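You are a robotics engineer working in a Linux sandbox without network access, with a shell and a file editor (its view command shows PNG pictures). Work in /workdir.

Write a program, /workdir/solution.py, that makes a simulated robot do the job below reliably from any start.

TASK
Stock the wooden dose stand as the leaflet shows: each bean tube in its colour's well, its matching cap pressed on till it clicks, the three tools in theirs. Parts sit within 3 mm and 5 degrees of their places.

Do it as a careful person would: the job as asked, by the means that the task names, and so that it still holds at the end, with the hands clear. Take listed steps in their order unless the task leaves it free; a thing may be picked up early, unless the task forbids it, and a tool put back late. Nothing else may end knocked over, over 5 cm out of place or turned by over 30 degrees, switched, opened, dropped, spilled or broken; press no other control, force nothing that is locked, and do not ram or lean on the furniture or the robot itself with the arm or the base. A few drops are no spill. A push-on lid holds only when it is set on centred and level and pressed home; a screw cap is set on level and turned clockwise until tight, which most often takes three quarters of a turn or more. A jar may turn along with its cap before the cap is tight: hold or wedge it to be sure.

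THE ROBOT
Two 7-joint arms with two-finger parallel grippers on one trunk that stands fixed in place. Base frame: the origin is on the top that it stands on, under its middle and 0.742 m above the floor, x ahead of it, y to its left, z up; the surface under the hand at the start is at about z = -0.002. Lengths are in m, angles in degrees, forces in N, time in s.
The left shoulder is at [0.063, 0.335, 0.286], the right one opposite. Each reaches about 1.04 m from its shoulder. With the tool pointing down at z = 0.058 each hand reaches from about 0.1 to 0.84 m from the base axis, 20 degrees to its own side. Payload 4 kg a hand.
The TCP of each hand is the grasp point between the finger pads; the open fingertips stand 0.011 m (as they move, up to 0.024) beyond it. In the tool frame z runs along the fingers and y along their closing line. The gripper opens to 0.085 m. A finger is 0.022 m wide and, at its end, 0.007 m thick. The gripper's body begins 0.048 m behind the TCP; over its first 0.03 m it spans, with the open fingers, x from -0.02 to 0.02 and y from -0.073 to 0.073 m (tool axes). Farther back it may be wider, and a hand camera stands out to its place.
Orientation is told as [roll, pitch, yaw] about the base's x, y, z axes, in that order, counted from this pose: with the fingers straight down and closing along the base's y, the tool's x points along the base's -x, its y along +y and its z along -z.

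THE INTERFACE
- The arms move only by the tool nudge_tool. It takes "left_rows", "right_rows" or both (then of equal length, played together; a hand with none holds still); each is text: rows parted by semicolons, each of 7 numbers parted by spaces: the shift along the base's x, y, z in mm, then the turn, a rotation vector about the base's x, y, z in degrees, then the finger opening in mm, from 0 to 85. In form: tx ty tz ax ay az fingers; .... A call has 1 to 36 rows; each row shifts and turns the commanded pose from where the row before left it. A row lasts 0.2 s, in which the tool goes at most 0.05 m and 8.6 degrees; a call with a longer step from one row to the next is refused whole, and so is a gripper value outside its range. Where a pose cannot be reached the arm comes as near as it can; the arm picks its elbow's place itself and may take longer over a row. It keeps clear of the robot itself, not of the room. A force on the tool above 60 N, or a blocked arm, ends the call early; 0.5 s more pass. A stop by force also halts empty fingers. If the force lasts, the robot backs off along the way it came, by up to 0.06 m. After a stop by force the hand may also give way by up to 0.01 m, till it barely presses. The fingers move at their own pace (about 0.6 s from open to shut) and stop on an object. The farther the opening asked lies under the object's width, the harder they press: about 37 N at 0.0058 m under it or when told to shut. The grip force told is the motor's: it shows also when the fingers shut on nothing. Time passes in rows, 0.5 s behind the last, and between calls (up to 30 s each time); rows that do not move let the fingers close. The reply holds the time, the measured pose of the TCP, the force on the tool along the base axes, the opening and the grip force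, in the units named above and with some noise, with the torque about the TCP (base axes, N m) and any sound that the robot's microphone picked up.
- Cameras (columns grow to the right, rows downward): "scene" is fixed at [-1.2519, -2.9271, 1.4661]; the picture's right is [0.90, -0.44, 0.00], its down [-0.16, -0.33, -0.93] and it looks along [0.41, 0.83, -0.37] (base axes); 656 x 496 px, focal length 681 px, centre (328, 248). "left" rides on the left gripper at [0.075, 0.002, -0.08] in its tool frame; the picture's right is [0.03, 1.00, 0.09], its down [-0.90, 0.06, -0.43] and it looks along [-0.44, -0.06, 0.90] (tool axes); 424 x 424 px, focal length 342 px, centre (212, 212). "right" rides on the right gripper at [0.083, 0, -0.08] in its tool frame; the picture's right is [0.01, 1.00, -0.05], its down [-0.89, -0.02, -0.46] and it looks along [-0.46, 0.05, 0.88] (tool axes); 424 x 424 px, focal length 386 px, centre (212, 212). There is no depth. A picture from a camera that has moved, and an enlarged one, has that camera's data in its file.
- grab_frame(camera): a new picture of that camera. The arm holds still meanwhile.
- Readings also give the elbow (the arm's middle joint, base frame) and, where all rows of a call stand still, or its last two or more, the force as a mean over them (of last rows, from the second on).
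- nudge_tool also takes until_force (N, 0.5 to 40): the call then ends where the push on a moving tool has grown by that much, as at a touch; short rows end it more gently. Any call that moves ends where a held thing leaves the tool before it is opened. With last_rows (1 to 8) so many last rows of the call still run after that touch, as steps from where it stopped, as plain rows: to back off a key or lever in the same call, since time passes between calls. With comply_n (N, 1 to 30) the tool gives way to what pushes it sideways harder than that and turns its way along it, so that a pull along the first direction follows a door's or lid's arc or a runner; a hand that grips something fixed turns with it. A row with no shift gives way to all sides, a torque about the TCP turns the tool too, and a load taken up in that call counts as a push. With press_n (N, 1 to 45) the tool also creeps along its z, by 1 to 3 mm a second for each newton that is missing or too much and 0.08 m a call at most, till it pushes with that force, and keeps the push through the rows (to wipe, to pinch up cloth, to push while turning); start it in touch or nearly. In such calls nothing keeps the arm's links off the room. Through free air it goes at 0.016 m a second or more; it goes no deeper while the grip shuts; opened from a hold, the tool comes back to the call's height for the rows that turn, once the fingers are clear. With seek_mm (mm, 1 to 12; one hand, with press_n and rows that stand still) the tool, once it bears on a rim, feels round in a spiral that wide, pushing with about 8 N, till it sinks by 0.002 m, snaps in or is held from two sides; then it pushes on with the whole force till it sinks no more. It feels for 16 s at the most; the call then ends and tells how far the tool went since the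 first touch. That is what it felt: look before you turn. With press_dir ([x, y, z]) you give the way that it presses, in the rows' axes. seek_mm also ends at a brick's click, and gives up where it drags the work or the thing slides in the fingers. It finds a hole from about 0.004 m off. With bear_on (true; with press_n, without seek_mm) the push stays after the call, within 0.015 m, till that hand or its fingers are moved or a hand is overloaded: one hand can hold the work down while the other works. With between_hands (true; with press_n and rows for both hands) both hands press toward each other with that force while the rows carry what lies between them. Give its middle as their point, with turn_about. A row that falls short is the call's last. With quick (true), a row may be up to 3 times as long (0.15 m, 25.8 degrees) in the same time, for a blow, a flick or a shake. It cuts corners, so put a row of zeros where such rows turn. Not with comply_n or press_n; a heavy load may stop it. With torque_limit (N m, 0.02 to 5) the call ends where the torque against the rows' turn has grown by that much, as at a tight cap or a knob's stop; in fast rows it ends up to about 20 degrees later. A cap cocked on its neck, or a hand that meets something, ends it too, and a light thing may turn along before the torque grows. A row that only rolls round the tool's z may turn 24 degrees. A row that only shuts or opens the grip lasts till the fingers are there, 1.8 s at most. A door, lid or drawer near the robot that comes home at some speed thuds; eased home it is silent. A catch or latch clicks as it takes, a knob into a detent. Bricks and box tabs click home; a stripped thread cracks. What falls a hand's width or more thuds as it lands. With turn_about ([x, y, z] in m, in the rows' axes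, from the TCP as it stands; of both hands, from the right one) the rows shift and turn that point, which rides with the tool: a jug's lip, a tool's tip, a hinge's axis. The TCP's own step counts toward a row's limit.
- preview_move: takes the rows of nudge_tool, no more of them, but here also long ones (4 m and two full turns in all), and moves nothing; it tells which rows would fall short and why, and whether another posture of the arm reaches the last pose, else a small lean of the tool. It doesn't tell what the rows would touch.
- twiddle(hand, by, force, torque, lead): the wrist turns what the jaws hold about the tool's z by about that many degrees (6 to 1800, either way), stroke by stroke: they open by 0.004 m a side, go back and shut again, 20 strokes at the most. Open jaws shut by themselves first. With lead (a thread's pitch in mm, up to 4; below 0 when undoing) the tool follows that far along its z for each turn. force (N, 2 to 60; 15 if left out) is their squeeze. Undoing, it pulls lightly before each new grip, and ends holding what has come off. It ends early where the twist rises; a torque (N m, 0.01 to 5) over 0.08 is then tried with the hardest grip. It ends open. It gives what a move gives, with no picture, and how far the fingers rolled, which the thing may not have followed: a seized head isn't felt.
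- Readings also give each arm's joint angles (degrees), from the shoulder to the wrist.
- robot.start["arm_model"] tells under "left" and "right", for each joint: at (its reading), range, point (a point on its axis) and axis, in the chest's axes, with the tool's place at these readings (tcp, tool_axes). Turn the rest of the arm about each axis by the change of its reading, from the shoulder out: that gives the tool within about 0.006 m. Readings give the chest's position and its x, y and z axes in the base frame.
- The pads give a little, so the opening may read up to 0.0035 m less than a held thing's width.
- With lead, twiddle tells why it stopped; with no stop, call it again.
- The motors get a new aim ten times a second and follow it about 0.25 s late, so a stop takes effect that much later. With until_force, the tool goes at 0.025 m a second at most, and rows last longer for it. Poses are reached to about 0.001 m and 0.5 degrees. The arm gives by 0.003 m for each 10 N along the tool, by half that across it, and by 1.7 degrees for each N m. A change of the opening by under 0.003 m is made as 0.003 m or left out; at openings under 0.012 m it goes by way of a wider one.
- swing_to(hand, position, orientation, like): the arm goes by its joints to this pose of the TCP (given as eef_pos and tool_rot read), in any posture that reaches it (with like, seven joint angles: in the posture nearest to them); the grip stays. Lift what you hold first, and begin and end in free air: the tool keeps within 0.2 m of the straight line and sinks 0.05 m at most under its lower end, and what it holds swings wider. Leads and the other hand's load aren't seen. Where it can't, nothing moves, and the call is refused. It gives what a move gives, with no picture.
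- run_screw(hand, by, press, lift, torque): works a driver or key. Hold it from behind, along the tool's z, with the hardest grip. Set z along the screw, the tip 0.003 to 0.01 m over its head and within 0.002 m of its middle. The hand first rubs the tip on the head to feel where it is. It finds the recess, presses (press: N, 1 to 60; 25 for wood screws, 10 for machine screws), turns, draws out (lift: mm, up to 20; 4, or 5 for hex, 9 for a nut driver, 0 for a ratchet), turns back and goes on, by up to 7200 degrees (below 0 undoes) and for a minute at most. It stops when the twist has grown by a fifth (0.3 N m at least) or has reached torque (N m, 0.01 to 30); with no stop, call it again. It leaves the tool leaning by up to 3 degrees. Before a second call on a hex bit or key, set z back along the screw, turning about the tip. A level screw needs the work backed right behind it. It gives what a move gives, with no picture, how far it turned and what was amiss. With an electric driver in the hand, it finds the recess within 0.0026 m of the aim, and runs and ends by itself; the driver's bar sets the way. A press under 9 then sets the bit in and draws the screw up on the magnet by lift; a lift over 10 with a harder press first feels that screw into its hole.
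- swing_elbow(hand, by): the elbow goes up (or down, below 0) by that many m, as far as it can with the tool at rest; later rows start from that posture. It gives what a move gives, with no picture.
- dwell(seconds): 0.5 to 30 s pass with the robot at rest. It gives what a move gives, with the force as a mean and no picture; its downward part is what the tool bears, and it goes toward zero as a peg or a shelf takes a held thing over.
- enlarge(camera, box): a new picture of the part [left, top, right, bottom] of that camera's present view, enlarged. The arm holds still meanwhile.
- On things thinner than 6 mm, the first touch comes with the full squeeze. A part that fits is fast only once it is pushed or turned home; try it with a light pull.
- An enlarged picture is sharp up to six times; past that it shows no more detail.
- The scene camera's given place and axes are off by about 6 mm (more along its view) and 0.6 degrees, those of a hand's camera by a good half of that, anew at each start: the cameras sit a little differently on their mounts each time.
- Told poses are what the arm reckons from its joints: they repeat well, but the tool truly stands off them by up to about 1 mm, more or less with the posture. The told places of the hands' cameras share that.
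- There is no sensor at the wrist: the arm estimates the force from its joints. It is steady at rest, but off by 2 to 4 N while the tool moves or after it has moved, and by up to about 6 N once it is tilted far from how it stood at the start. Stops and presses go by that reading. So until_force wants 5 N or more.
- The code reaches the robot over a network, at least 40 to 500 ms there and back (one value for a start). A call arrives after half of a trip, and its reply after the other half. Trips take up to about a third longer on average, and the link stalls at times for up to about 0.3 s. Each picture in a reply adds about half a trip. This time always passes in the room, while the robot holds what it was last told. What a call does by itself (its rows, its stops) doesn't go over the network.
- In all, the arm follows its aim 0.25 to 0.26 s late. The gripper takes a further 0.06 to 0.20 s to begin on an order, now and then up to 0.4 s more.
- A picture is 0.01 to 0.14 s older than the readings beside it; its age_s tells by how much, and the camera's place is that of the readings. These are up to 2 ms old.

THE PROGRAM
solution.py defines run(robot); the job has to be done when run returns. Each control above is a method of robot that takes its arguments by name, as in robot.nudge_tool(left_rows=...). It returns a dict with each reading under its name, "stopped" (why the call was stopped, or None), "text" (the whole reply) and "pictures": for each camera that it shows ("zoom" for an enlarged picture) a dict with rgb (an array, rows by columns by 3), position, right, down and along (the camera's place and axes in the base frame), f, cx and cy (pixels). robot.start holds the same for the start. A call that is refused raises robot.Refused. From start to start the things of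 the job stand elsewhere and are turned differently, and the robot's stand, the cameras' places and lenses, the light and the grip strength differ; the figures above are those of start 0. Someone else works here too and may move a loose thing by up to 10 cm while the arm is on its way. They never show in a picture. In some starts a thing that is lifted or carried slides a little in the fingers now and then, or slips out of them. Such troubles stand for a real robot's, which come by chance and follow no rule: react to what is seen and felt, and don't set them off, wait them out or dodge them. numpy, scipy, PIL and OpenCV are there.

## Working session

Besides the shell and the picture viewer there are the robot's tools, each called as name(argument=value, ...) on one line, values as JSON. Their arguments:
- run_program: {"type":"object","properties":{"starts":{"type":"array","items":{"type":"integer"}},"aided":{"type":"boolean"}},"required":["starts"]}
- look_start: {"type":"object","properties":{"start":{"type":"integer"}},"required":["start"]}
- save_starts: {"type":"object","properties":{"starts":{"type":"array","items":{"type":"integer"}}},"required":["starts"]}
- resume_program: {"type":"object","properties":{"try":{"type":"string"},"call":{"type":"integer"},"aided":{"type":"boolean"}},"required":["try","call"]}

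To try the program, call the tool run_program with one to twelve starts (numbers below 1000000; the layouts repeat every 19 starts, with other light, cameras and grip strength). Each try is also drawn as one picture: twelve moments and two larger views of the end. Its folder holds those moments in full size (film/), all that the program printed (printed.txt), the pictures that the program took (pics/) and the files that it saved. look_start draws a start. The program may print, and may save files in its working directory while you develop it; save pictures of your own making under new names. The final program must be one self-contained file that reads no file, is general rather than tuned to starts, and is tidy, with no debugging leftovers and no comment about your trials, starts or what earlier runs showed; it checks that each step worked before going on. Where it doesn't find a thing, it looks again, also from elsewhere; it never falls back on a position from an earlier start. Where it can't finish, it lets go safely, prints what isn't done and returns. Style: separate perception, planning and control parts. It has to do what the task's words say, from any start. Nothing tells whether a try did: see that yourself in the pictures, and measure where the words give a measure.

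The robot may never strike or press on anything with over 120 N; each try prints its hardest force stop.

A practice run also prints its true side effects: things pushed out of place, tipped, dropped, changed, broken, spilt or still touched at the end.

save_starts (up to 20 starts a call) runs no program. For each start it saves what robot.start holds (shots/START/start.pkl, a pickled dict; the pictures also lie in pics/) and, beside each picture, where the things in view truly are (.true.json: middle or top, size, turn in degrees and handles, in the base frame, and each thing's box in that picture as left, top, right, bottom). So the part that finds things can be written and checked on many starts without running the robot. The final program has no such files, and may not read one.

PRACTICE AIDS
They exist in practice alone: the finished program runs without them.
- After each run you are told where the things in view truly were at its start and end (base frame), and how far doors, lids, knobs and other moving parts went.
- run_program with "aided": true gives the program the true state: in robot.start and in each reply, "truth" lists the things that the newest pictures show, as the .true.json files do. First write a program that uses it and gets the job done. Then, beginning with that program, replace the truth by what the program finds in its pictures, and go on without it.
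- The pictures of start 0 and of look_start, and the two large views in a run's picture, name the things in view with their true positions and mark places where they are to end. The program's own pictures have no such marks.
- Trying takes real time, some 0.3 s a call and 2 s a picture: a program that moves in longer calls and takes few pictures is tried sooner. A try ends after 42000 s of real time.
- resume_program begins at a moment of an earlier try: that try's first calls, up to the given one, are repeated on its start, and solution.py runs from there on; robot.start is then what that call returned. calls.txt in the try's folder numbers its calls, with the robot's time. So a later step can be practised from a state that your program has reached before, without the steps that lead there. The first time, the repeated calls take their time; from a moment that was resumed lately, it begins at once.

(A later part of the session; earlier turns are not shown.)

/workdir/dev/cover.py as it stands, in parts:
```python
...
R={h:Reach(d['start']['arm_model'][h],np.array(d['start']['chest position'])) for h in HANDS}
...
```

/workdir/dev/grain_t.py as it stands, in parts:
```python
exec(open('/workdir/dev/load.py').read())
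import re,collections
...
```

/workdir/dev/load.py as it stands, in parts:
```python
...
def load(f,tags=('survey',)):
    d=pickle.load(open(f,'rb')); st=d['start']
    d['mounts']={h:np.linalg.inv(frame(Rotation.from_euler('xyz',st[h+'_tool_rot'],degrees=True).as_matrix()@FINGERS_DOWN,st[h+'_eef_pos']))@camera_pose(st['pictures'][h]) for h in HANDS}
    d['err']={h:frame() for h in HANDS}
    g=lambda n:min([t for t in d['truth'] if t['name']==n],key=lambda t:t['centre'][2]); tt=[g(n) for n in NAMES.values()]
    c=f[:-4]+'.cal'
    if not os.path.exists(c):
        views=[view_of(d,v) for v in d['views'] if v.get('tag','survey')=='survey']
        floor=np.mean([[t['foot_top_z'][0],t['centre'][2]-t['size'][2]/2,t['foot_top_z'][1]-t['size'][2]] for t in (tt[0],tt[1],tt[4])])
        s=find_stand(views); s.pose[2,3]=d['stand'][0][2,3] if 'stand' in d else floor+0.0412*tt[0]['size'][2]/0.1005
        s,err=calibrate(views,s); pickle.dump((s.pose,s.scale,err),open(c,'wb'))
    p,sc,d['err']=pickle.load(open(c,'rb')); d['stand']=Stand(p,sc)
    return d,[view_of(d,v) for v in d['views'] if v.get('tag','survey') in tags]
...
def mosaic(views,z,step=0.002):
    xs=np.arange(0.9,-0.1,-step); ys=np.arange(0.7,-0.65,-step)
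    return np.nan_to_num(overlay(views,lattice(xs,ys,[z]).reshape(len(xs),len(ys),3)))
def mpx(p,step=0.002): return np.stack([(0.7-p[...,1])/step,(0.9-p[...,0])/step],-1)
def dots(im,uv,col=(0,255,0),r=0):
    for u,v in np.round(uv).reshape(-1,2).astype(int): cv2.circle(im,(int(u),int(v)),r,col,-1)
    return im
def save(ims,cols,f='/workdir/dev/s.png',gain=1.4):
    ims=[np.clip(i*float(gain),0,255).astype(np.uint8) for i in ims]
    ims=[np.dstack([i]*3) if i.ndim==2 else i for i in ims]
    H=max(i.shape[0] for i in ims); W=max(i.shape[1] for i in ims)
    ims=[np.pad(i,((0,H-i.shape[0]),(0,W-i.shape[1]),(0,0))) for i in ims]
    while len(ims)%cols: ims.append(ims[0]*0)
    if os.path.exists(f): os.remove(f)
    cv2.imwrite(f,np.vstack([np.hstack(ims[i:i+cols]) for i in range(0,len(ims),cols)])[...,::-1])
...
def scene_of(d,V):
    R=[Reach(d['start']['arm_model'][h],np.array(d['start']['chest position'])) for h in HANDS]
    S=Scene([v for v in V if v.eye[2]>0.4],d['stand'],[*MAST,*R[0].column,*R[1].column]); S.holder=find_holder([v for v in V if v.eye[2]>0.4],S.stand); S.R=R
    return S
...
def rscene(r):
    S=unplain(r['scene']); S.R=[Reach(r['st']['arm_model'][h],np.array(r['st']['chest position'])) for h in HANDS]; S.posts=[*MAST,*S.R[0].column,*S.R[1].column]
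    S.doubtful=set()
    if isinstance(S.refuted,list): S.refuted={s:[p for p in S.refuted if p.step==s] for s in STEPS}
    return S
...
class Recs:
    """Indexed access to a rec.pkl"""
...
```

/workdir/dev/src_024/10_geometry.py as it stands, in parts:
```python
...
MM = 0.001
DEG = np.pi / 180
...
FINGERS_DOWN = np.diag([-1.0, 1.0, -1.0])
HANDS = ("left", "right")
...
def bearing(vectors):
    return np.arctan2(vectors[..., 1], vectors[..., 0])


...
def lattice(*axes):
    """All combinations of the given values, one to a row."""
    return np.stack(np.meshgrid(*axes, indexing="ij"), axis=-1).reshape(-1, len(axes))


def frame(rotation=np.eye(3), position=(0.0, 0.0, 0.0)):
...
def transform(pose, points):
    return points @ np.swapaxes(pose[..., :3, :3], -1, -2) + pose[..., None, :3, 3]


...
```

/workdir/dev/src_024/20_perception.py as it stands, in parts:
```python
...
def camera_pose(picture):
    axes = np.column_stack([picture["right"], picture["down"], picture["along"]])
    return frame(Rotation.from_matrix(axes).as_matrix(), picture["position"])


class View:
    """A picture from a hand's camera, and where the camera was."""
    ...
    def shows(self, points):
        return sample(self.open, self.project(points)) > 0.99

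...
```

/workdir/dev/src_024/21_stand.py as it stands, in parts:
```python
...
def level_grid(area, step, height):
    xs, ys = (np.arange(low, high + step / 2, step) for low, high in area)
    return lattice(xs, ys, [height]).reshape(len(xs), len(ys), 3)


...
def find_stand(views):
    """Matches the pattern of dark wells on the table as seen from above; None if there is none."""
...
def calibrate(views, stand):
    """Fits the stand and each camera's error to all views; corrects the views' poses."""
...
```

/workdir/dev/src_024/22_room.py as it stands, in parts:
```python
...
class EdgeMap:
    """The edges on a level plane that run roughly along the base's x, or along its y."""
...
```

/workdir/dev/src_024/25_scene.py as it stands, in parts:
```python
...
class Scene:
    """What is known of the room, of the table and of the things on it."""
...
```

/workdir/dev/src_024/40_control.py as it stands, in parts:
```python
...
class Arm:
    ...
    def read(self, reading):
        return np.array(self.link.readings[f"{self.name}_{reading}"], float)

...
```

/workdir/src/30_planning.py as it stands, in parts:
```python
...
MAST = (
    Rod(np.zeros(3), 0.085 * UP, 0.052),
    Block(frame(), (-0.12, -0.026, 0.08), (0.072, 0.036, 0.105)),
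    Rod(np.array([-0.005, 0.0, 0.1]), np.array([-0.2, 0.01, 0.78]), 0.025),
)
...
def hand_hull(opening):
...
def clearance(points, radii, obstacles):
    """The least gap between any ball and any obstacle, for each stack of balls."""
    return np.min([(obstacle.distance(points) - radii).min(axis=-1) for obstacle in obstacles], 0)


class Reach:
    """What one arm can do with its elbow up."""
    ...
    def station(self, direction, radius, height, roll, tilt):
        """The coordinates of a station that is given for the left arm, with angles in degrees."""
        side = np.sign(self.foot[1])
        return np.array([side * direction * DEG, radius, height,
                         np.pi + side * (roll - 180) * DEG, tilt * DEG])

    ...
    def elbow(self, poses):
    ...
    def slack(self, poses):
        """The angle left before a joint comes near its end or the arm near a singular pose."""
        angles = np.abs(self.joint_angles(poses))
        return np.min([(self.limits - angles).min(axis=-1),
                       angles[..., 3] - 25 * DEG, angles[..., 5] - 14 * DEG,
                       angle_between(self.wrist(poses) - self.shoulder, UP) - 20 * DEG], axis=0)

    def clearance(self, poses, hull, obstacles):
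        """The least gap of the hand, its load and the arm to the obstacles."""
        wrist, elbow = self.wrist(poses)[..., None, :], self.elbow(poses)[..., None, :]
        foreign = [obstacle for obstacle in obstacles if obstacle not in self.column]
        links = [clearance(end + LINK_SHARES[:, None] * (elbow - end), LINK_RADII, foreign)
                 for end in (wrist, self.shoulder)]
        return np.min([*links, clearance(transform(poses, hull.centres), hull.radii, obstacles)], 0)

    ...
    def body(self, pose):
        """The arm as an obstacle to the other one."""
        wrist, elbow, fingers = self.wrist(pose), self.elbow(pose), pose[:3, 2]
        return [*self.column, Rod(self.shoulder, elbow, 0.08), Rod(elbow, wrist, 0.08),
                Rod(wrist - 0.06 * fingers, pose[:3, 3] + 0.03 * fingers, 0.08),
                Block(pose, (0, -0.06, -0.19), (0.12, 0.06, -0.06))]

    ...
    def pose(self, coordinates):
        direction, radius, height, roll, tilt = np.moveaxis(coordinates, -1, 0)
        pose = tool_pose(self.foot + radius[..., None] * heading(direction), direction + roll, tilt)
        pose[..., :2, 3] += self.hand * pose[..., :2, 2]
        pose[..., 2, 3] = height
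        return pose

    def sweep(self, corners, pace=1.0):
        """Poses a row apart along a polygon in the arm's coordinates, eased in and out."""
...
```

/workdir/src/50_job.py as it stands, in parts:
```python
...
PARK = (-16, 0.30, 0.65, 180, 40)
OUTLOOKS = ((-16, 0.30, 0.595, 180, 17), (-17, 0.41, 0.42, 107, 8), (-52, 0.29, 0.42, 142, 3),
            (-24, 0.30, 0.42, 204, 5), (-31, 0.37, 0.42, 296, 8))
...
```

run_program(starts=[100,101,102,103,104,105])

```text
start 100: the program ran to its end; ended at 1173 s after 871 calls; force stops 0; side effects: none; picture: runs/025_start100/film.png
truly, at the start (base frame, m): bean tube middle [0.176, 0.106, 0.05], turned 133.0 degrees; bean tube middle [0.649, 0.242, 0.05], turned 85.0 degrees; bean tube middle [0.429, 0.094, 0.05], turned -48.0 degrees; bean tube middle [0.579, 0.247, 0.05], turned -91.0 degrees; bean tube middle [0.197, 0.432, 0.05], turned -110.0 degrees; bean tube middle [0.2, 0.275, 0.05], turned -5.0 degrees; bean tube middle [0.483, 0.21, 0.05], turned 129.0 degrees; bean mister middle [0.384, 0.334, 0.045], turned 124.0 degrees; grinder brush middle [0.495, 0.281, 0.059], turned 74.0 degrees; dosing funnel middle [0.432, 0.401, 0.023], turned 156.0 degrees; tube cap middle [0.472, -0.313, 0.007], turned -149.0 degrees; tube cap middle [0.265, -0.185, 0.007], turned -70.0 degrees; tube cap middle [0.167, -0.079, 0.007], turned 104.0 degrees; tube cap middle [0.277, -0.235, 0.007], turned -151.0 degrees; tube cap middle [0.03, -0.118, 0.007], turned -63.0 degrees; tube cap middle [0.43, -0.102, 0.007], turned -122.0 degrees
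truly, at the end (base frame, m): bean tube middle [0.362, 0.144, 0.063], turned 162.0 degrees; bean tube middle [0.359, 0.088, 0.063], turned 49.0 degrees; bean tube middle [0.357, 0.033, 0.063], turned -123.0 degrees; bean tube middle [0.355, -0.024, 0.063], turned -169.0 degrees; bean tube middle [0.352, -0.079, 0.063], turned -170.0 degrees; bean tube middle [0.297, 0.147, 0.063], turned 12.0 degrees; bean tube middle [0.295, 0.091, 0.063], turned 129.0 degrees; bean mister middle [0.292, 0.036, 0.054], turned 77.0 degrees; grinder brush middle [0.29, -0.02, 0.068], turned 27.0 degrees; dosing funnel middle [0.288, -0.077, 0.047], turned 91.0 degrees; tube cap middle [0.362, 0.144, 0.112], turned -179.0 degrees; tube cap middle [0.359, 0.088, 0.112], turned -77.0 degrees; tube cap middle [0.357, 0.033, 0.112], turned 147.0 degrees; tube cap middle [0.355, -0.024, 0.112], turned -134.0 degrees; tube cap middle [0.352, -0.079, 0.112], turned -33.0 degrees; tube cap middle [0.297, 0.147, 0.112], turned -103.0 degrees
red tube: it slipped out of the fingers
The stand is stocked.

start 101: the program ran to its end; ended at 1601 s after 1142 calls; force stops 0; side effects: none; picture: runs/025_start101/film.png
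truly, at the start (base frame, m): bean tube middle [0.473, -0.031, 0.046], turned 180.0 degrees; bean tube middle [0.447, 0.189, 0.046], turned 31.0 degrees; bean tube middle [0.241, 0.172, 0.046], turned -30.0 degrees; bean tube middle [0.186, 0.181, 0.046], turned -173.0 degrees; bean tube middle [0.27, 0.247, 0.046], turned 151.0 degrees; bean tube middle [0.356, 0.262, 0.046], turned 11.0 degrees; bean tube middle [0.431, 0.446, 0.046], turned 158.0 degrees; bean mister middle [0.391, 0.388, 0.042], turned 27.0 degrees; grinder brush middle [0.492, 0.327, 0.054], turned -131.0 degrees; tube cap middle [0.46, -0.218, 0.005], turned -60.0 degrees; tube cap middle [0.373, -0.136, 0.005], turned 0.0 degrees; tube cap middle [0.462, -0.105, 0.005], turned 64.0 degrees; leaflet middle [0.626, 0.067, 0.138], turned -79.0 degrees; dose stand middle [0.354, 0.081, 0.017], turned -84.0 degrees; copper hopper middle [0.398, -0.286, 0.029], turned -80.0 degrees; tube holder middle [0.389, 0.361, 0.008], turned -94.0 degrees
truly, at the end (base frame, m): bean tube middle [0.379, 0.19, 0.058], turned -162.0 degrees; bean tube middle [0.385, 0.138, 0.058], turned -11.0 degrees; bean tube middle [0.391, 0.085, 0.058], turned -65.0 degrees; bean tube middle [0.397, 0.032, 0.058], turned 163.0 degrees; bean tube middle [0.403, -0.021, 0.058], turned 104.0 degrees; bean tube middle [0.317, 0.184, 0.058], turned 65.0 degrees; bean tube middle [0.324, 0.131, 0.058], turned 116.0 degrees; bean mister middle [0.33, 0.078, 0.05], turned 45.0 degrees; grinder brush middle [0.335, 0.025, 0.063], turned 175.0 degrees; dosing funnel middle [0.341, -0.028, 0.044], turned 135.0 degrees; tube cap middle [0.379, 0.19, 0.105], turned 61.0 degrees; tube cap middle [0.385, 0.138, 0.105], turned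 -12.0 degrees; tube cap middle [0.391, 0.085, 0.105], turned 149.0 degrees; tube cap middle [0.397, 0.032, 0.105], turned -1.0 degrees; tube cap middle [0.403, -0.021, 0.105], turned -98.0 degrees; tube cap middle [0.324, 0.131, 0.105], turned 47.0 degrees
purple cap: it slipped out of the fingers
The stand is stocked.

start 102: the program ran to its end; ended at 4375 s after 3012 calls; force stops 0; side effects: none; picture: runs/025_start102/film.png
truly, at the start (base frame, m): bean tube middle [0.091, 0.119, 0.047], turned 157.0 degrees; bean tube middle [0.592, 0.257, 0.047], turned -53.0 degrees; bean tube middle [0.47, 0.017, 0.047], turned 9.0 degrees; bean tube middle [0.473, 0.185, 0.047], turned -23.0 degrees; bean tube middle [0.327, 0.397, 0.047], turned 159.0 degrees; bean tube middle [0.187, 0.146, 0.047], turned -52.0 degrees; bean mister middle [0.402, 0.333, 0.042], turned -142.0 degrees; grinder brush middle [0.507, 0.271, 0.056], turned -144.0 degrees; dosing funnel middle [0.66, 0.36, 0.02], turned 30.0 degrees; tube cap middle [0.449, -0.208, 0.004], turned 149.0 degrees; tube cap middle [0.338, -0.257, 0.004], turned 180.0 degrees; tube cap middle [0.514, -0.269, 0.004], turned 2.0 degrees; tube cap middle [0.241, -0.194, 0.004], turned -23.0 degrees; tube cap middle [0.143, -0.064, 0.004], turned -26.0 degrees; tube cap middle [0.304, -0.189, 0.004], turned 61.0 degrees; tube cap middle [0.272, -0.241, 0.004], turned -69.0 degrees
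truly, at the end (base frame, m): bean tube middle [0.4, 0.073, 0.059], turned -101.0 degrees; bean tube middle [0.401, 0.018, 0.059], turned -80.0 degrees; bean tube middle [0.403, -0.038, 0.059], turned -95.0 degrees; bean tube middle [0.404, -0.094, 0.059], turned -62.0 degrees; grinder brush middle [0.338, -0.04, 0.064], turned -179.0 degrees; dosing funnel middle [0.66, 0.36, 0.02], turned 30.0 degrees; tube cap middle [0.398, 0.129, 0.109], turned 107.0 degrees; tube cap middle [0.4, 0.073, 0.109], turned -108.0 degrees; tube cap middle [0.401, 0.018, 0.109], turned 8.0 degrees; tube cap middle [0.403, -0.038, 0.109], turned -77.0 degrees; tube cap middle [0.404, -0.094, 0.109], turned -32.0 degrees
Not done: funnel

start 103: the program ran to its end; ended at 1095 s after 833 calls; force stops 0; side effects: none; picture: runs/025_start103/film.png
truly, at the start (base frame, m): bean tube middle [0.157, 0.22, 0.04], turned -171.0 degrees; bean tube middle [0.445, 0.028, 0.04], turned 104.0 degrees; bean tube middle [0.394, 0.341, 0.04], turned -110.0 degrees; bean tube middle [0.4, 0.061, 0.04], turned 131.0 degrees; bean tube middle [0.449, 0.133, 0.04], turned -146.0 degrees; bean tube middle [0.091, 0.226, 0.04], turned -15.0 degrees; bean tube middle [0.181, 0.135, 0.04], turned -31.0 degrees; bean mister middle [0.378, 0.264, 0.036], turned -125.0 degrees; grinder brush middle [0.485, 0.212, 0.048], turned -143.0 degrees; dosing funnel middle [0.36, 0.143, 0.014], turned -78.0 degrees; tube cap middle [0.156, 0.055, -0.002], turned 81.0 degrees; tube cap middle [0.155, -0.326, -0.002], turned -102.0 degrees; tube cap middle [0.097, -0.155, -0.002], turned -99.0 degrees; tube cap middle [0.396, -0.019, -0.002], turned -86.0 degrees; tube cap middle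 [0.394, -0.143, -0.002], turned -166.0 degrees; tube cap middle [0.192, -0.053, -0.002], turned -103.0 degrees
truly, at the end (base frame, m): bean tube middle [0.337, 0.016, 0.052], turned 57.0 degrees; bean tube middle [0.332, -0.037, 0.052], turned -127.0 degrees; bean tube middle [0.325, -0.091, 0.052], turned 41.0 degrees; bean tube middle [0.32, -0.144, 0.052], turned 178.0 degrees; bean tube middle [0.28, 0.076, 0.052], turned -105.0 degrees; bean tube middle [0.275, 0.023, 0.052], turned -74.0 degrees; bean mister middle [0.269, -0.031, 0.044], turned 138.0 degrees; grinder brush middle [0.264, -0.084, 0.057], turned 144.0 degrees; dosing funnel middle [0.257, -0.138, 0.037], turned -115.0 degrees; tube cap middle [0.343, 0.07, 0.1], turned 39.0 degrees; tube cap middle [0.337, 0.016, 0.1], turned -62.0 degrees; tube cap middle [0.332, -0.037, 0.1], turned -27.0 degrees; tube cap middle [0.325, -0.091, 0.1], turned -14.0 degrees; tube cap middle [0.32, -0.144, 0.1], turned 134.0 degrees; tube cap middle [0.28, 0.076, 0.1], turned -56.0 degrees; tube cap middle [0.275, 0.023, 0.1], turned -176.0 degrees
The stand is stocked.

start 104: the program ran to its end; ended at 1448 s after 945 calls; force stops 0; side effects: none; picture: runs/025_start104/film.png
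truly, at the start (base frame, m): bean tube middle [0.147, 0.022, 0.042], turned 3.0 degrees; bean tube middle [0.582, 0.292, 0.042], turned 142.0 degrees; bean tube middle [0.44, 0.363, 0.042], turned -61.0 degrees; bean tube middle [0.403, 0.044, 0.042], turned -96.0 degrees; grinder brush middle [0.449, 0.256, 0.05], turned -148.0 degrees; tube cap middle [0.391, -0.065, 0.001], turned -70.0 degrees; tube cap middle [0.286, -0.243, 0.001], turned -159.0 degrees; tube cap middle [0.44, -0.213, 0.001], turned -73.0 degrees; tube cap middle [0.405, -0.169, 0.001], turned -63.0 degrees; tube cap middle [0.541, -0.28, 0.001], turned 13.0 degrees; leaflet middle [0.564, -0.016, 0.123], turned -87.0 degrees; dose stand middle [0.284, 0.001, 0.013], turned -87.0 degrees; tube holder middle [0.341, 0.269, 0.004], turned -83.0 degrees
truly, at the end (base frame, m): bean tube middle [0.322, 0.003, 0.054], turned -170.0 degrees; bean tube middle [0.324, -0.051, 0.054], turned -27.0 degrees; bean tube middle [0.327, -0.105, 0.054], turned -174.0 degrees; bean tube middle [0.255, 0.107, 0.054], turned -170.0 degrees; bean tube middle [0.257, 0.054, 0.054], turned 1.0 degrees; bean mister middle [0.26, -0.001, 0.046], turned 39.0 degrees; grinder brush middle [0.262, -0.054, 0.059], turned -32.0 degrees; dosing funnel middle [0.265, -0.107, 0.04], turned -102.0 degrees; tube cap middle [0.319, 0.057, 0.102], turned 20.0 degrees; tube cap middle [0.322, 0.003, 0.102], turned -99.0 degrees; tube cap middle [0.324, -0.051, 0.102], turned 35.0 degrees; tube cap middle [0.327, -0.105, 0.102], turned -81.0 degrees; tube cap middle [0.255, 0.107, 0.102], turned 153.0 degrees; tube cap middle [0.257, 0.054, 0.102], turned 127.0 degrees
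The stand is stocked.

start 105: the program ran to its end; ended at 1202 s after 937 calls; force stops 0; side effects: none; picture: runs/025_start105/film.png
truly, at the start (base frame, m): bean tube middle [0.458, 0.179, 0.047], turned 8.0 degrees; bean tube middle [0.445, 0.105, 0.047], turned 136.0 degrees; bean tube middle [0.38, 0.395, 0.047], turned -88.0 degrees; bean tube middle [0.43, 0.41, 0.047], turned -58.0 degrees; bean tube middle [0.534, 0.31, 0.047], turned 116.0 degrees; bean tube middle [0.125, 0.239, 0.047], turned 20.0 degrees; bean tube middle [0.159, 0.126, 0.047], turned -39.0 degrees; bean mister middle [0.37, 0.318, 0.043], turned -24.0 degrees; grinder brush middle [0.481, 0.279, 0.056], turned -19.0 degrees; dosing funnel middle [0.244, 0.378, 0.022], turned -154.0 degrees; tube cap middle [0.218, -0.23, 0.006], turned -21.0 degrees; tube cap middle [0.456, -0.014, 0.006], turned -148.0 degrees; tube cap middle [0.474, -0.242, 0.006], turned 89.0 degrees; tube cap middle [0.353, -0.159, 0.006], turned -140.0 degrees; tube cap middle [0.155, -0.313, 0.006], turned 143.0 degrees; tube cap middle [0.282, -0.254, 0.006], turned -52.0 degrees
truly, at the end (base frame, m): bean tube middle [0.364, 0.124, 0.06], turned -9.0 degrees; bean tube middle [0.368, 0.07, 0.06], turned 21.0 degrees; bean tube middle [0.372, 0.016, 0.06], turned -52.0 degrees; bean tube middle [0.377, -0.037, 0.06], turned -70.0 degrees; bean tube middle [0.381, -0.091, 0.06], turned 26.0 degrees; bean tube middle [0.302, 0.119, 0.06], turned 43.0 degrees; bean tube middle [0.306, 0.066, 0.06], turned -15.0 degrees; bean mister middle [0.31, 0.011, 0.052], turned -72.0 degrees; grinder brush middle [0.314, -0.042, 0.064], turned -67.0 degrees; dosing funnel middle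 [0.319, -0.096, 0.045], turned -94.0 degrees; tube cap middle [0.364, 0.124, 0.107], turned -46.0 degrees; tube cap middle [0.368, 0.07, 0.107], turned 158.0 degrees; tube cap middle [0.372, 0.016, 0.107], turned 102.0 degrees; tube cap middle [0.377, -0.037, 0.107], turned -142.0 degrees; tube cap middle [0.381, -0.091, 0.107], turned 161.0 degrees; tube cap middle [0.306, 0.066, 0.107], turned -5.0 degrees
green cap: it is not where it was
The stand is stocked.
```

```bash
cd /workdir; ls runs/025_start102/pics | wc -l; ls runs/025_start102/pics | head -8; cat runs/025_start102/pics/$(ls runs/025_start102/pics | grep json | sed -n 6p) | head -c 700; echo; cat runs/025_start102/printed.txt; grep -n "funnel" runs/018_start45/log.txt | head -5 | cut -c1-160; ls dev/data shots | tr '\n' ' '
```

```text
696
000_left.json
000_left.png
000_right.json
000_right.png
000_scene.json
000_scene.png
019_zoom.json
019_zoom.png
{"position": [0.2376, 0.0123, 0.5036], "right": [-0.9964, -0.0805, -0.0279], "down": [-0.0849, 0.9116, 0.4022], "along": [-0.0069, 0.4031, -0.9151], "f": 417.8, "cx": 212.0, "cy": 212.0, "age_s": 0.021}
Not done: funnel
7:  find v0-17 0.71 funnel9@[0.661 0.361 0.02 ] ax[ 0. -0.  1.] true-seen [-1.  -0.5  0.1] tilt 0 17s
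170:complete funnel9 t=808/630
171:  fetch funnel9 t=808/630
173:    follow funnel9 v77-77 True 1.01 moved [-0.2 -0.2  0.1] true-seen [-0.8 -0.3 -0. ] tilt 0 
174:    follow funnel9 v78-78 True 0.91 moved [-0.4 -0.7  0.2] true-seen [-0.4  0.3 -0.3] tilt 0 
dev/data: 009_0.pkl 009_11.pkl 009_12.pkl 009_14.pkl 009_16.pkl 009_4.pkl 009_5.pkl 009_6.pkl 013_0.pkl 014_20.pkl 014_21.pkl 014_28.pkl 014_32.pkl 014_33.pkl 014_34.pkl  shots: 0 1 10 11 12 13 14 15 16 17 18 19 190000 2 20 23 3 38 39 4 42 5 57 6 7 8 9 
```

View /workdir/runs/025_start102/film.png

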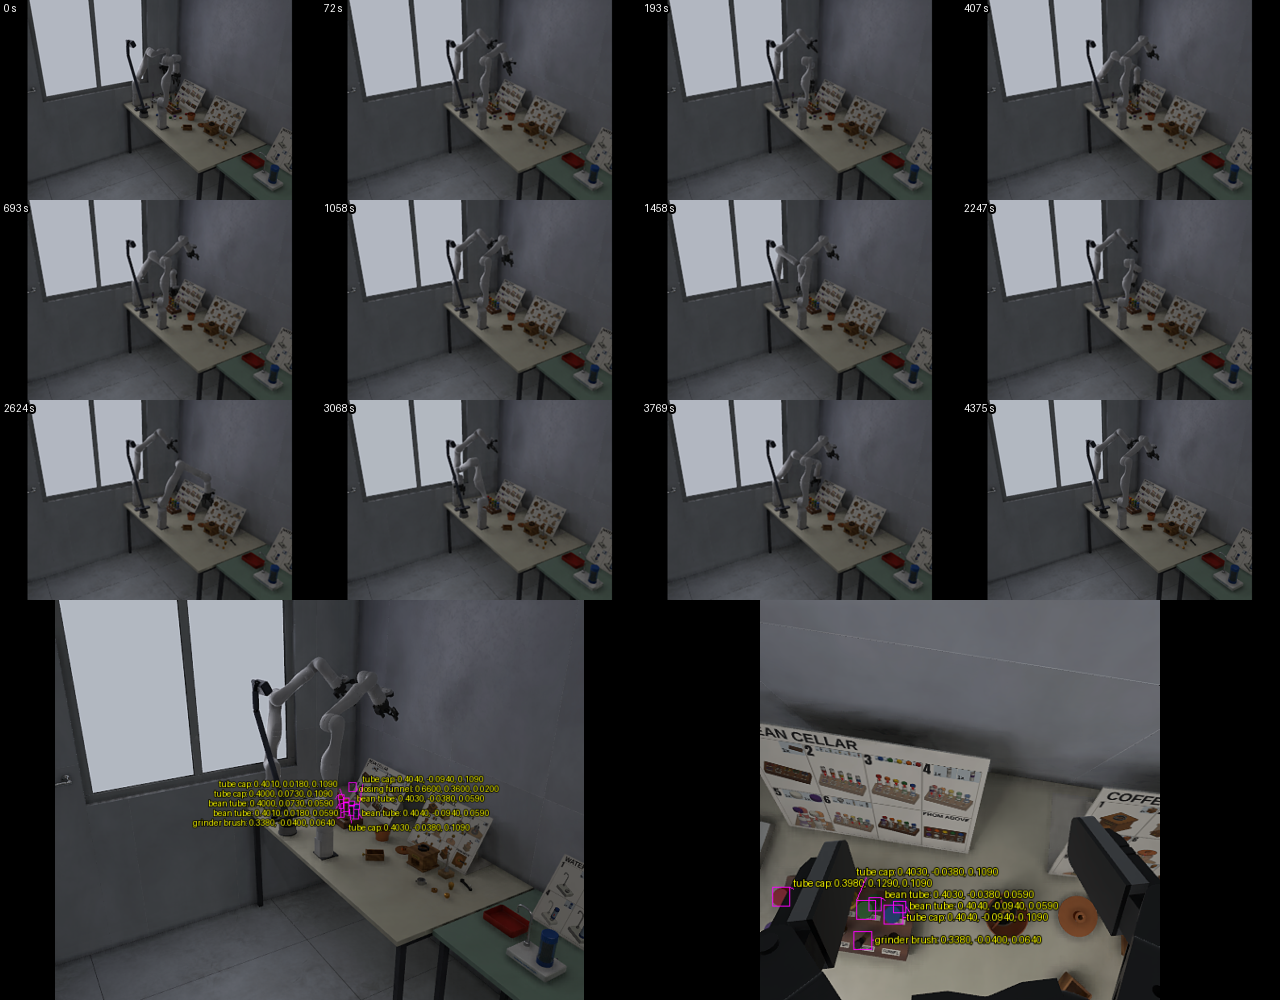

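```bash
cd /workdir && cat > dev/replay.py <<'E'
# rebuilds the scene from the pics/ of an unaided run
exec(open('/workdir/dev/load.py').read())
import json
def pics(name): return sorted(glob.glob(f'/workdir/runs/{name.replace("_","_start")}/pics/*zoom.json'),key=lambda f:int(os.path.basename(f).split('_')[0]))
R0=Recs('024_80'); MOUNT={R0[n]['hand']:R0[n]['mount'] for n in (0,5)}
def pview(f,hand,err=None):
    p=json.load(open(f)); p['rgb']=cv2.imread(f[:-4]+'png')[...,::-1]; v=View(p,hand,MOUNT[hand],0.085)
    if err: v.pose=v.told@err[hand]
    return v
def replay(name,top):
    F=pics(name); H=['left']*5+['right']*5+['left']*4+['right']*4; V=[pview(f,h) for f,h in zip(F,H)]
    s=find_stand(V[:10]); s.pose[2,3]=top; s,err=calibrate(V,s)
    RR=[Reach(R0.st['arm_model'][h],np.array(R0.st['chest position'])) for h in HANDS]
    S=Scene(V[:10],s,[*MAST,*RR[0].column,*RR[1].column]); S.R=RR
    return S,V,err,F
E
cat > /tmp/y.py <<'E'
exec(open('/workdir/dev/replay.py').read())
S,V,err,F=replay('025_102',0.038)
print(S.corner[:3,3],bearing(S.corner[:3,0])/DEG,[ (l.pose[:3,3].round(3),np.round(l.low,3),np.round(l.high,3)) for l in S.leaflets])
T=rscene(Recs('018_45')[20]); print(T.corner[:3,3],bearing(T.corner[:3,0])/DEG,[ (l.pose[:3,3].round(3),np.round(l.low,3),np.round(l.high,3)) for l in T.leaflets])
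im=mosaic(V[:10],S.floor); 
for c,col in ((S.corner,(255,0,0)),(T.corner,(0,255,0))): dots(im,mpx(transform(c,np.vstack([lattice(np.linspace(-.7,0,40),[0.],[0.]),lattice([0.],np.linspace(-1,0,50),[0.])]))),col,1)
E=EdgeMap(V[:10],S.floor)
save([im,np.clip(E.support[::-1,::-1,1],0,1)*180],2)
E
python3 /tmp/y.py
```

```text
[ 0.64020636  0.45891591 -0.0040922 ] 1.5 [(array([ 0.542,  0.014, -0.004]), array([ 0.   , -0.242,  0.   ]), array([0.12 , 0.196, 0.32 ])), (array([ 0.542,  0.014, -0.004]), array([-0.01 , -0.886,  0.   ]), array([ 0.12 , -0.436,  0.33 ]))]
[ 0.74822171  0.4597437  -0.00433734] 1.5 [(array([ 0.544,  0.014, -0.004]), array([ 0.   , -0.242,  0.   ]), array([0.12 , 0.196, 0.32 ])), (array([ 0.544,  0.014, -0.004]), array([-0.01 , -0.886,  0.   ]), array([ 0.12 , -0.436,  0.33 ]))]
```

View /workdir/dev/s.png

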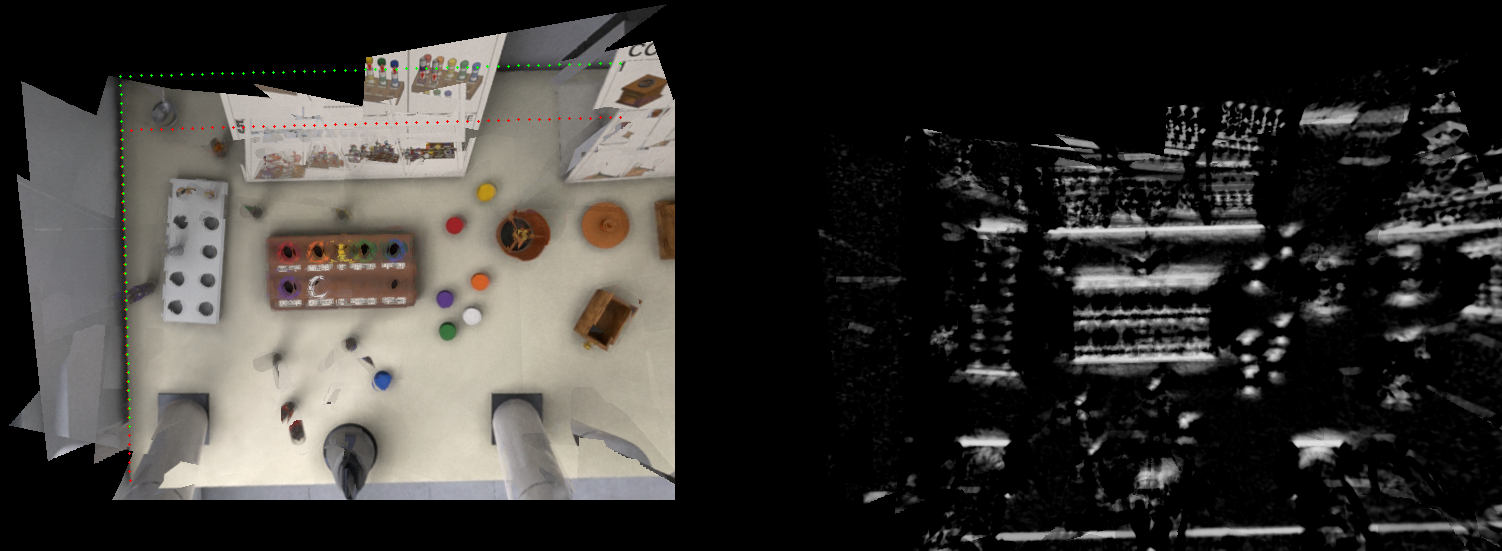

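```bash
cd /workdir && cat dev/cover.py; cat > /tmp/y.py <<'E'
exec(open('/workdir/dev/load.py').read())
C=[]
for f in glob.glob('/workdir/shots/*/start.pkl'):
    st=pickle.load(open(f,'rb'))
    for h in HANDS: C.append((st['pictures'][h]['f'],np.linalg.inv(frame(Rotation.from_euler('xyz',st[h+'_tool_rot'],degrees=True).as_matrix()@FINGERS_DOWN,st[h+'_eef_pos']))@camera_pose(st['pictures'][h])))
cor={}
for f in sorted(glob.glob('/workdir/runs/*/rec.pkl')):
    name=f.split('/')[-2].replace('start',''); R=Recs(name)
    if len(R)<21: continue
    C+=[(R[n]['pic']['f'],R[n]['mount']) for n in (0,5)]; S=rscene(R[20]); cor.setdefault(int(name.split('_')[1])%19,[]).append('%.3f %.3f %.1f'%(*S.corner[:2,3],bearing(S.corner[:3,0])/DEG))
pickle.dump(C,open('/workdir/dev/cams.pkl','wb'))
F=np.array([c[0] for c in C]); M=np.array([c[1] for c in C]); print(len(F),np.quantile(F,[0,.1,.5,.9,1]))
print(np.quantile(np.arcsin(np.c_[M[:,:2,2],M[:,0,0]])/DEG,[0,.1,.5,.9,1],axis=0).round(1)); print(np.quantile(M[:,:3,3],[0,.5,1],axis=0).round(3))
for k in sorted(cor): print(k,cor[k])
E
python3 /tmp/y.py
```

```text
exec(open('/workdir/dev/load.py').read())
d,V=lite('014_21')
R={h:Reach(d['start']['arm_model'][h],np.array(d['start']['chest position'])) for h in HANDS}
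for v in V:
    if v.hand=='left':
        c=R['left'].coordinates(v.rec['pose']); print((c/[DEG,1,1,DEG,DEG]).round(2),R['left'].elbow(v.rec['pose']).round(3),(R['left'].slack(v.rec['pose'])/DEG).round(),v.eye.round(2),(v.eye-v.pose[:3,2]*v.eye[2]/v.pose[2,2]).round(2))
112 [333.5  340.89 379.1  412.44 420.7 ]
[[-30.5  -4.   -6. ]
 [-28.9  -3.1  -4.2]
 [-25.7  -0.4  -0.3]
 [-21.6   2.9   3.8]
 [-20.5   4.    5.8]]
[[ 0.075 -0.008 -0.086]
 [ 0.079 -0.001 -0.082]
 [ 0.087  0.007 -0.079]]
0 ['0.695 0.392 -0.5']
1 ['0.726 0.456 0.0', '0.724 0.458 0.0']
2 ['0.664 0.421 2.5', '0.661 0.425 3.0', '0.663 0.425 3.0']
3 ['0.792 0.486 -4.0', '0.793 0.490 -3.5']
4 ['0.708 0.472 -1.0']
5 ['0.730 0.451 -2.5', '0.732 0.450 -2.5']
6 ['0.692 0.556 6.5', '0.692 0.551 6.0']
7 ['0.748 0.460 1.5']
8 ['0.723 0.354 -6.5']
9 ['0.663 0.451 2.5']
10 ['0.687 0.477 4.5']
11 ['0.760 0.415 -6.5']
12 ['0.698 0.343 -5.5', '0.697 0.331 -5.5']
13 ['0.703 0.410 -1.0', '0.713 0.410 -1.0']
14 ['0.779 0.372 -3.0', '0.778 0.367 -3.5']
15 ['0.649 0.425 1.0']
16 ['0.728 0.358 -5.5', '0.738 0.359 -5.5']
17 ['0.699 0.428 1.0']
18 ['0.722 0.473 3.5']
```

```bash
cd /workdir && cat > dev/cover.py <<'E'
exec(open('/workdir/dev/load.py').read())
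R0=Recs('024_80'); S=rscene(R0[20]); R=dict(zip(HANDS,S.R))
C=pickle.load(open('/workdir/dev/cams.pkl','rb')); rng=np.random.default_rng(0)
G=level_grid(((-0.06,0.86),(-0.6,0.64)),0.02,0.0)
def shown(h,st,f,m):
    P=R[h].pose(R[h].station(*st))@m
    v=View(dict(rgb=np.zeros((424,424,1)),f=f,cx=212,cy=212,right=P[:3,0],down=P[:3,1],along=P[:3,2],position=P[:3,3]),h,m,0.085)
    return v.shows(G)
M=[C[i][1] for i in rng.permutation(len(C))[:60]]
def cover(sts): return np.array([sum(shown(h,st,418,M[2*i+k]).astype(int) for k,h in enumerate(HANDS) for st in sts) for i in range(30)])
def pr(c):
    for x,row in zip(G[::-2,0,0],np.sort(c,0)[1][::-2,::-1]): print('%5.2f'%x,''.join(map(str,np.minimum(row,9))))
def info(st):
    r=R['left']; P=r.pose(r.station(*st)); H=hand_hull(0.085); pts=transform(P,H.centres); c=P@M[0]
    print(st,'slack',(r.slack(P)/DEG).round(),'elbow',r.elbow(P).round(2),'xmax %.2f ymax %.2f zmin %.2f'%((pts[:,0]+H.radii).max(),(pts[:,1]+H.radii).max(),pts[:,2].min()),'eye',c[:3,3].round(2),(c[:3,3]-c[:3,2]*c[2,3]/c[2,2]).round(2))
if __name__=='__main__':
    for st in (*OUTLOOKS,PARK): info(st)
    base=cover(OUTLOOKS); pr(base)
    W=(G[...,0]>0.58)*(G[...,0]<0.84)*(G[...,1]>0.12)*(G[...,1]<0.58)*1.0
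    r=R['left']; out=[]
    while len(out)<250:
        st=(rng.integers(-45,-15),round(rng.uniform(.25,.42),2),round(rng.uniform(.45,.68),2),rng.integers(160,250),rng.integers(5,40)); P=r.pose(r.station(*st)); H=hand_hull(0.085); pts=transform(P,H.centres)
        if r.slack(P)<4*DEG or (pts[:,1]+H.radii).max()>0.345: continue
        c=base[:10]+np.array([shown('left',st,418,M[2*i]) for i in range(10)]); out.append(((np.minimum(c,3)**.5*W).sum()/W.sum()/10,tuple(map(float,st))))
    for s,st in sorted(out)[::-1][:5]: print('%.3f'%s,end=' '); info(st)
E
python3 dev/cover.py
```

```text
(-16, 0.3, 0.595, 180, 17) slack 3.0 elbow [0.11 0.32 0.7 ] xmax 0.52 ymax 0.31 zmin 0.58 eye [0.48 0.2  0.7 ] [0.35 0.27 0.  ]
(-17, 0.41, 0.42, 107, 8) slack 19.0 elbow [0.15 0.3  0.7 ] xmax 0.53 ymax 0.27 zmin 0.41 eye [0.45 0.1  0.51] [0.47 0.3  0.  ]
(-52, 0.29, 0.42, 142, 3) slack 13.0 elbow [0.05 0.35 0.71] xmax 0.31 ymax 0.16 zmin 0.41 eye [0.23 0.01 0.51] [0.26 0.26 0.  ]
(-24, 0.3, 0.42, 204, 5) slack 14.0 elbow [0.05 0.34 0.71] xmax 0.46 ymax 0.28 zmin 0.41 eye [0.43 0.2  0.51] [0.21 0.23 0.  ]
(-31, 0.37, 0.42, 296, 8) slack 14.0 elbow [0.11 0.3  0.7 ] xmax 0.46 ymax 0.28 zmin 0.41 eye [0.39 0.25 0.51] [0.35 0.05 0.  ]
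(-16, 0.3, 0.65, 180, 40) slack 7.0 elbow [0.1  0.32 0.7 ] xmax 0.58 ymax 0.31 zmin 0.64 eye [0.54 0.18 0.76] [0.7  0.18 0.  ]
 0.86 000000000000000000000000000000000000000000000000000000000000000
 0.82 000000000000000000000000000000000000000000000000000000000000000
 0.78 000000000000000000000000000000000000000000000000000000000000000
 0.74 000000000000000000000000000000000000000000000000000000000000000
 0.70 000000000001110000000000000000000000000000000011111110000000000
 0.66 000000000111112222222211111111010001111112222222222111100000000
 0.62 000000011222222222222222222222222222332222222222222222211110000
 0.58 000000112222222222233333333333444433433333333322222222221110000
 0.54 000000112222222222333334444454444445544443333332222222222111000
 0.50 000000122222222223344344444555444445554444443333222222222211000
 0.46 000001222222223333445555555666545445555555555553333222222221100
 0.42 000011233333444444555556666667666667766666555554444433333321100
 0.38 000112233333444444555555666667667667666666555554444443333321110
 0.34 000101233334444444555555666666677767666666555555444443333321100
 0.30 000000233334444444555555666666677766666665555555444444333221000
 0.26 000001223333334444555555666666777776666665555555444433332221000
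 0.22 000001222233334444554455555555677765555554444555444333222211000
 0.18 000001122233333334444444455555566655555544444444433333222211000
 0.14 000000112233333333333334444444444444444444333333333333322200000
 0.10 000000011111223333333333333333232222333333333333333222111100000
 0.06 000000011111222222222333333322222222233333332222222211111100000
 0.02 000000000001111222222222222221111112222222222222221111000000000
-0.02 000000000000111111222111111111111111111111111111111110000000000
-0.06 000000000000000101000000000000111110000000000000111000000000000
1.390 (-16.0, 0.29, 0.62, 201.0, 30.0) slack 6.0 elbow [0.09 0.32 0.71] xmax 0.55 ymax 0.34 zmin 0.61 eye [0.52 0.26 0.73] [0.53 0.29 0.  ]
1.390 (-17.0, 0.37, 0.64, 212.0, 36.0) slack 6.0 elbow [0.19 0.29 0.69] xmax 0.64 ymax 0.34 zmin 0.63 eye [0.6  0.27 0.75] [0.69 0.32 0.  ]
1.390 (-28.0, 0.41, 0.61, 237.0, 39.0) slack 12.0 elbow [0.19 0.26 0.68] xmax 0.64 ymax 0.29 zmin 0.60 eye [0.6  0.23 0.72] [0.7  0.32 0.  ]
1.389 (-18.0, 0.3, 0.64, 201.0, 38.0) slack 7.0 elbow [0.1  0.32 0.7 ] xmax 0.58 ymax 0.32 zmin 0.63 eye [0.55 0.24 0.75] [0.67 0.28 0.  ]
1.389 (-37.0, 0.37, 0.61, 240.0, 37.0) slack 13.0 elbow [0.14 0.27 0.69] xmax 0.58 ymax 0.25 zmin 0.60 eye [0.54 0.18 0.72] [0.62 0.25 0.  ]
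```

```bash
cd /workdir && cat > /tmp/y.py <<'E'
__name__='x'; exec(open('/workdir/dev/cover.py').read())
base=cover(OUTLOOKS)[:12]
W=(G[...,0]>0.1)*(G[...,0]<0.84)*(G[...,1]>0.12)*(G[...,1]<0.52+0.12*G[...,0])*1.0
r=R['left']; out=[]; H=hand_hull(0.085)
def ok(*sts):
    P=r.sweep([r.station(*s) for s in sts]); pts=transform(P,H.centres)
    return r.slack(P).min()>2.5*DEG and (pts[...,1]+H.radii).max()<0.322 and (pts[...,0]+H.radii).max()<0.6 and r.elbow(P)[:,1].max()<0.355
while len(out)<400:
    st=tuple(map(float,(rng.integers(-50,-15),round(rng.uniform(.25,.42),2),round(rng.uniform(.45,.68),2),rng.integers(70,300),rng.integers(-10,45))))
    if ok(st,st): out.append((st,np.array([shown('left',st,418,M[2*i]) for i in range(12)])[:,W>0]))
B=base[:,W>0]; val=np.array([0,1,1.6,1.8]+[1.8]*20)
top=sorted(out,key=lambda o:-val[B+o[1]].mean())[:25]
P=sorted([(val[B+a[1]+b[1]].mean(),a[0],b[0]) for a in top for b in out if a is not b])[::-1]
for s,a,b in P[:8]: print('%.3f'%s,a,b,ok(PARK,a,b,OUTLOOKS[0]),ok(PARK,b,a,OUTLOOKS[0]),ok(OUTLOOKS[-1],a,b,PARK),ok(OUTLOOKS[-1],b,a,PARK))
info(P[0][1]); info(P[0][2]); pr(cover((*OUTLOOKS,*P[0][1:])))
E
python3 /tmp/y.py
```

```text
1.764 (-35.0, 0.39, 0.55, 259.0, 38.0) (-47.0, 0.34, 0.5, 90.0, -7.0) False False False False
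1.764 (-47.0, 0.34, 0.5, 90.0, -7.0) (-35.0, 0.39, 0.55, 259.0, 38.0) False False False False
1.764 (-42.0, 0.37, 0.51, 260.0, 42.0) (-47.0, 0.34, 0.5, 90.0, -7.0) False False False False
1.764 (-47.0, 0.34, 0.5, 90.0, -7.0) (-42.0, 0.37, 0.51, 260.0, 42.0) False False False False
1.763 (-35.0, 0.39, 0.55, 259.0, 38.0) (-47.0, 0.3, 0.5, 91.0, -9.0) False False False False
1.763 (-47.0, 0.3, 0.5, 91.0, -9.0) (-35.0, 0.39, 0.55, 259.0, 38.0) False False False False
1.763 (-36.0, 0.35, 0.53, 251.0, 37.0) (-47.0, 0.34, 0.5, 90.0, -7.0) False False False False
1.763 (-47.0, 0.34, 0.5, 90.0, -7.0) (-36.0, 0.35, 0.53, 251.0, 37.0) False False False False
(-35.0, 0.39, 0.55, 259.0, 38.0) slack 14.0 elbow [0.13 0.28 0.7 ] xmax 0.57 ymax 0.29 zmin 0.54 eye [0.53 0.24 0.66] [0.58 0.34 0.  ]
(-47.0, 0.34, 0.5, 90.0, -7.0) slack 3.0 elbow [0.09 0.3  0.7 ] xmax 0.38 ymax 0.17 zmin 0.49 eye [0.25 0.05 0.57] [0.58 0.31 0.  ]
 0.86 111112222222222222211111111100000000011111111122222222222222111
 0.82 112222222222222222222222211110000000111122222222222222222222222
 0.78 222222222222222222222222221111000001111222222222222222222222222
 0.74 222222222222222222222222222210000001112222222222222222222222222
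 0.70 222222222223332222222222222211000000122222222233333332222222222
 0.66 222222222333334444444433333322122112233334444444444333322222222
 0.62 222222233444444444444444444444433344554444444444444444433332222
 0.58 222222334444444444455555555556666665655555555544444444443332222
 0.54 222222334444444444555556666777777777766665555554444444444333222
 0.50 122222344444444445566566666777776677776666665555444444444433222
 0.46 012223444444445555667777777788877777777777777775555444444443321
 0.42 011233455555666666777777777778777788877777777776666655555543321
 0.38 111223445555666666777777777777667768777777777776666655555443221
 0.34 011212344445555666666666777677677767777777666676655555444432211
 0.30 000001344445555556666666766666677767666676666666655555444332100
 0.26 000001233344445556666666666666777776666666666666555544433321000
 0.22 000001222333334556665455555555677765555555555666554433332211000
 0.18 000001122233333345444444455555566655555544444444433333322211000
 0.14 000000112233333333333334444444444444444444333333333333322200000
 0.10 000000011111223333333333333333232222333333333333333222111100000
 0.06 000000011111222222222333333322222222233333332222222211111100000
 0.02 000000000001111222222222222221111112222222222222221111000000000
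-0.02 000000000000111111222111111111111111111111111111111110000000000
-0.06 000000000000000101000000000000111110000000000000111000000000000
```

```bash
cd /workdir && cat > /tmp/y.py <<'E'
__name__='x'; exec(open('/workdir/dev/cover.py').read())
NEW=((-16,.30,.595,180,17),(-17,.41,.42,107,8),(-45,.35,.48,90,-6),(-52,.29,.42,142,3),(-24,.30,.42,204,5),(-31,.37,.42,296,8),(-37,.38,.55,255,38))
SS={}
for f in sorted(glob.glob('/workdir/runs/*/rec.pkl')):
    name=f.split('/')[-2].replace('start',''); RR=Recs(name)
    if len(RR)>20: SS[int(name.split('_')[1])%19]=rscene(RR[20])
H=hand_hull(0.085)
for sts in (OUTLOOKS,NEW):
  for i,h in enumerate(HANDS):
    r=R[h]; o=R[HANDS[1-i]]; body=o.body(o.pose(o.station(*PARK))); L=(PARK,*sts,PARK); out=[]
    for a,b in zip(L,L[1:]):
        P=r.sweep([r.station(*a),r.station(*b)])
        out.append('s%.0f b%.0f w%.0f'%(r.slack(P).min()/DEG,r.clearance(P,H,[*body,*MAST]).min()/MM,min(r.clearance(P,H,[*T.walls,*T.leaflets]).min() for T in SS.values())/MM))
    print(h,' | '.join(out))
pr(cover(NEW))
E
python3 /tmp/y.py | head -16
```

```text
left s3 b243 w6 | s4 b203 w-3 | s13 b187 w3 | s13 b230 w5 | s14 b222 w18 | s7 b226 w8
right s3 b243 w76 | s4 b203 w127 | s13 b187 w143 | s13 b230 w185 | s14 b222 w170 | s7 b226 w66
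left s3 b243 w6 | s4 b203 w-3 | s7 b187 w2 | s7 b190 w4 | s13 b230 w5 | s14 b222 w18 | s8 b190 w20 | s7 b201 w8
right s3 b243 w76 | s4 b203 w127 | s7 b187 w140 | s7 b190 w282 | s13 b230 w185 | s14 b222 w170 | s8 b190 w89 | s7 b201 w55
 0.86 111111222222222222111111111100000000011111111111222222222211111
 0.82 111122222222222222221111111110000000111111111122222222222222111
 0.78 112222222222222222222222221111100011111122222222222222222222221
 0.74 222222222222222222222222222111110111111222222222222222222222222
 0.70 222222222223332222222222222222100011122222222233333332222222222
 0.66 222222222333334444444433333332121112333334444444444333322222222
 0.62 222222233444444444444444444444443344554444444444444444433332222
 0.58 222222334444444444455555555556665665655555555544444444443332222
 0.54 222222334444444444555556666776777777766665555554444444444333222
 0.50 112222344444444445566566666778788777776666665555444444444433221
 0.46 001123444444445555667777777788888777777777777775555444444443211
 0.42 001123445555666666777777777778877788877778777776666655555443210
```

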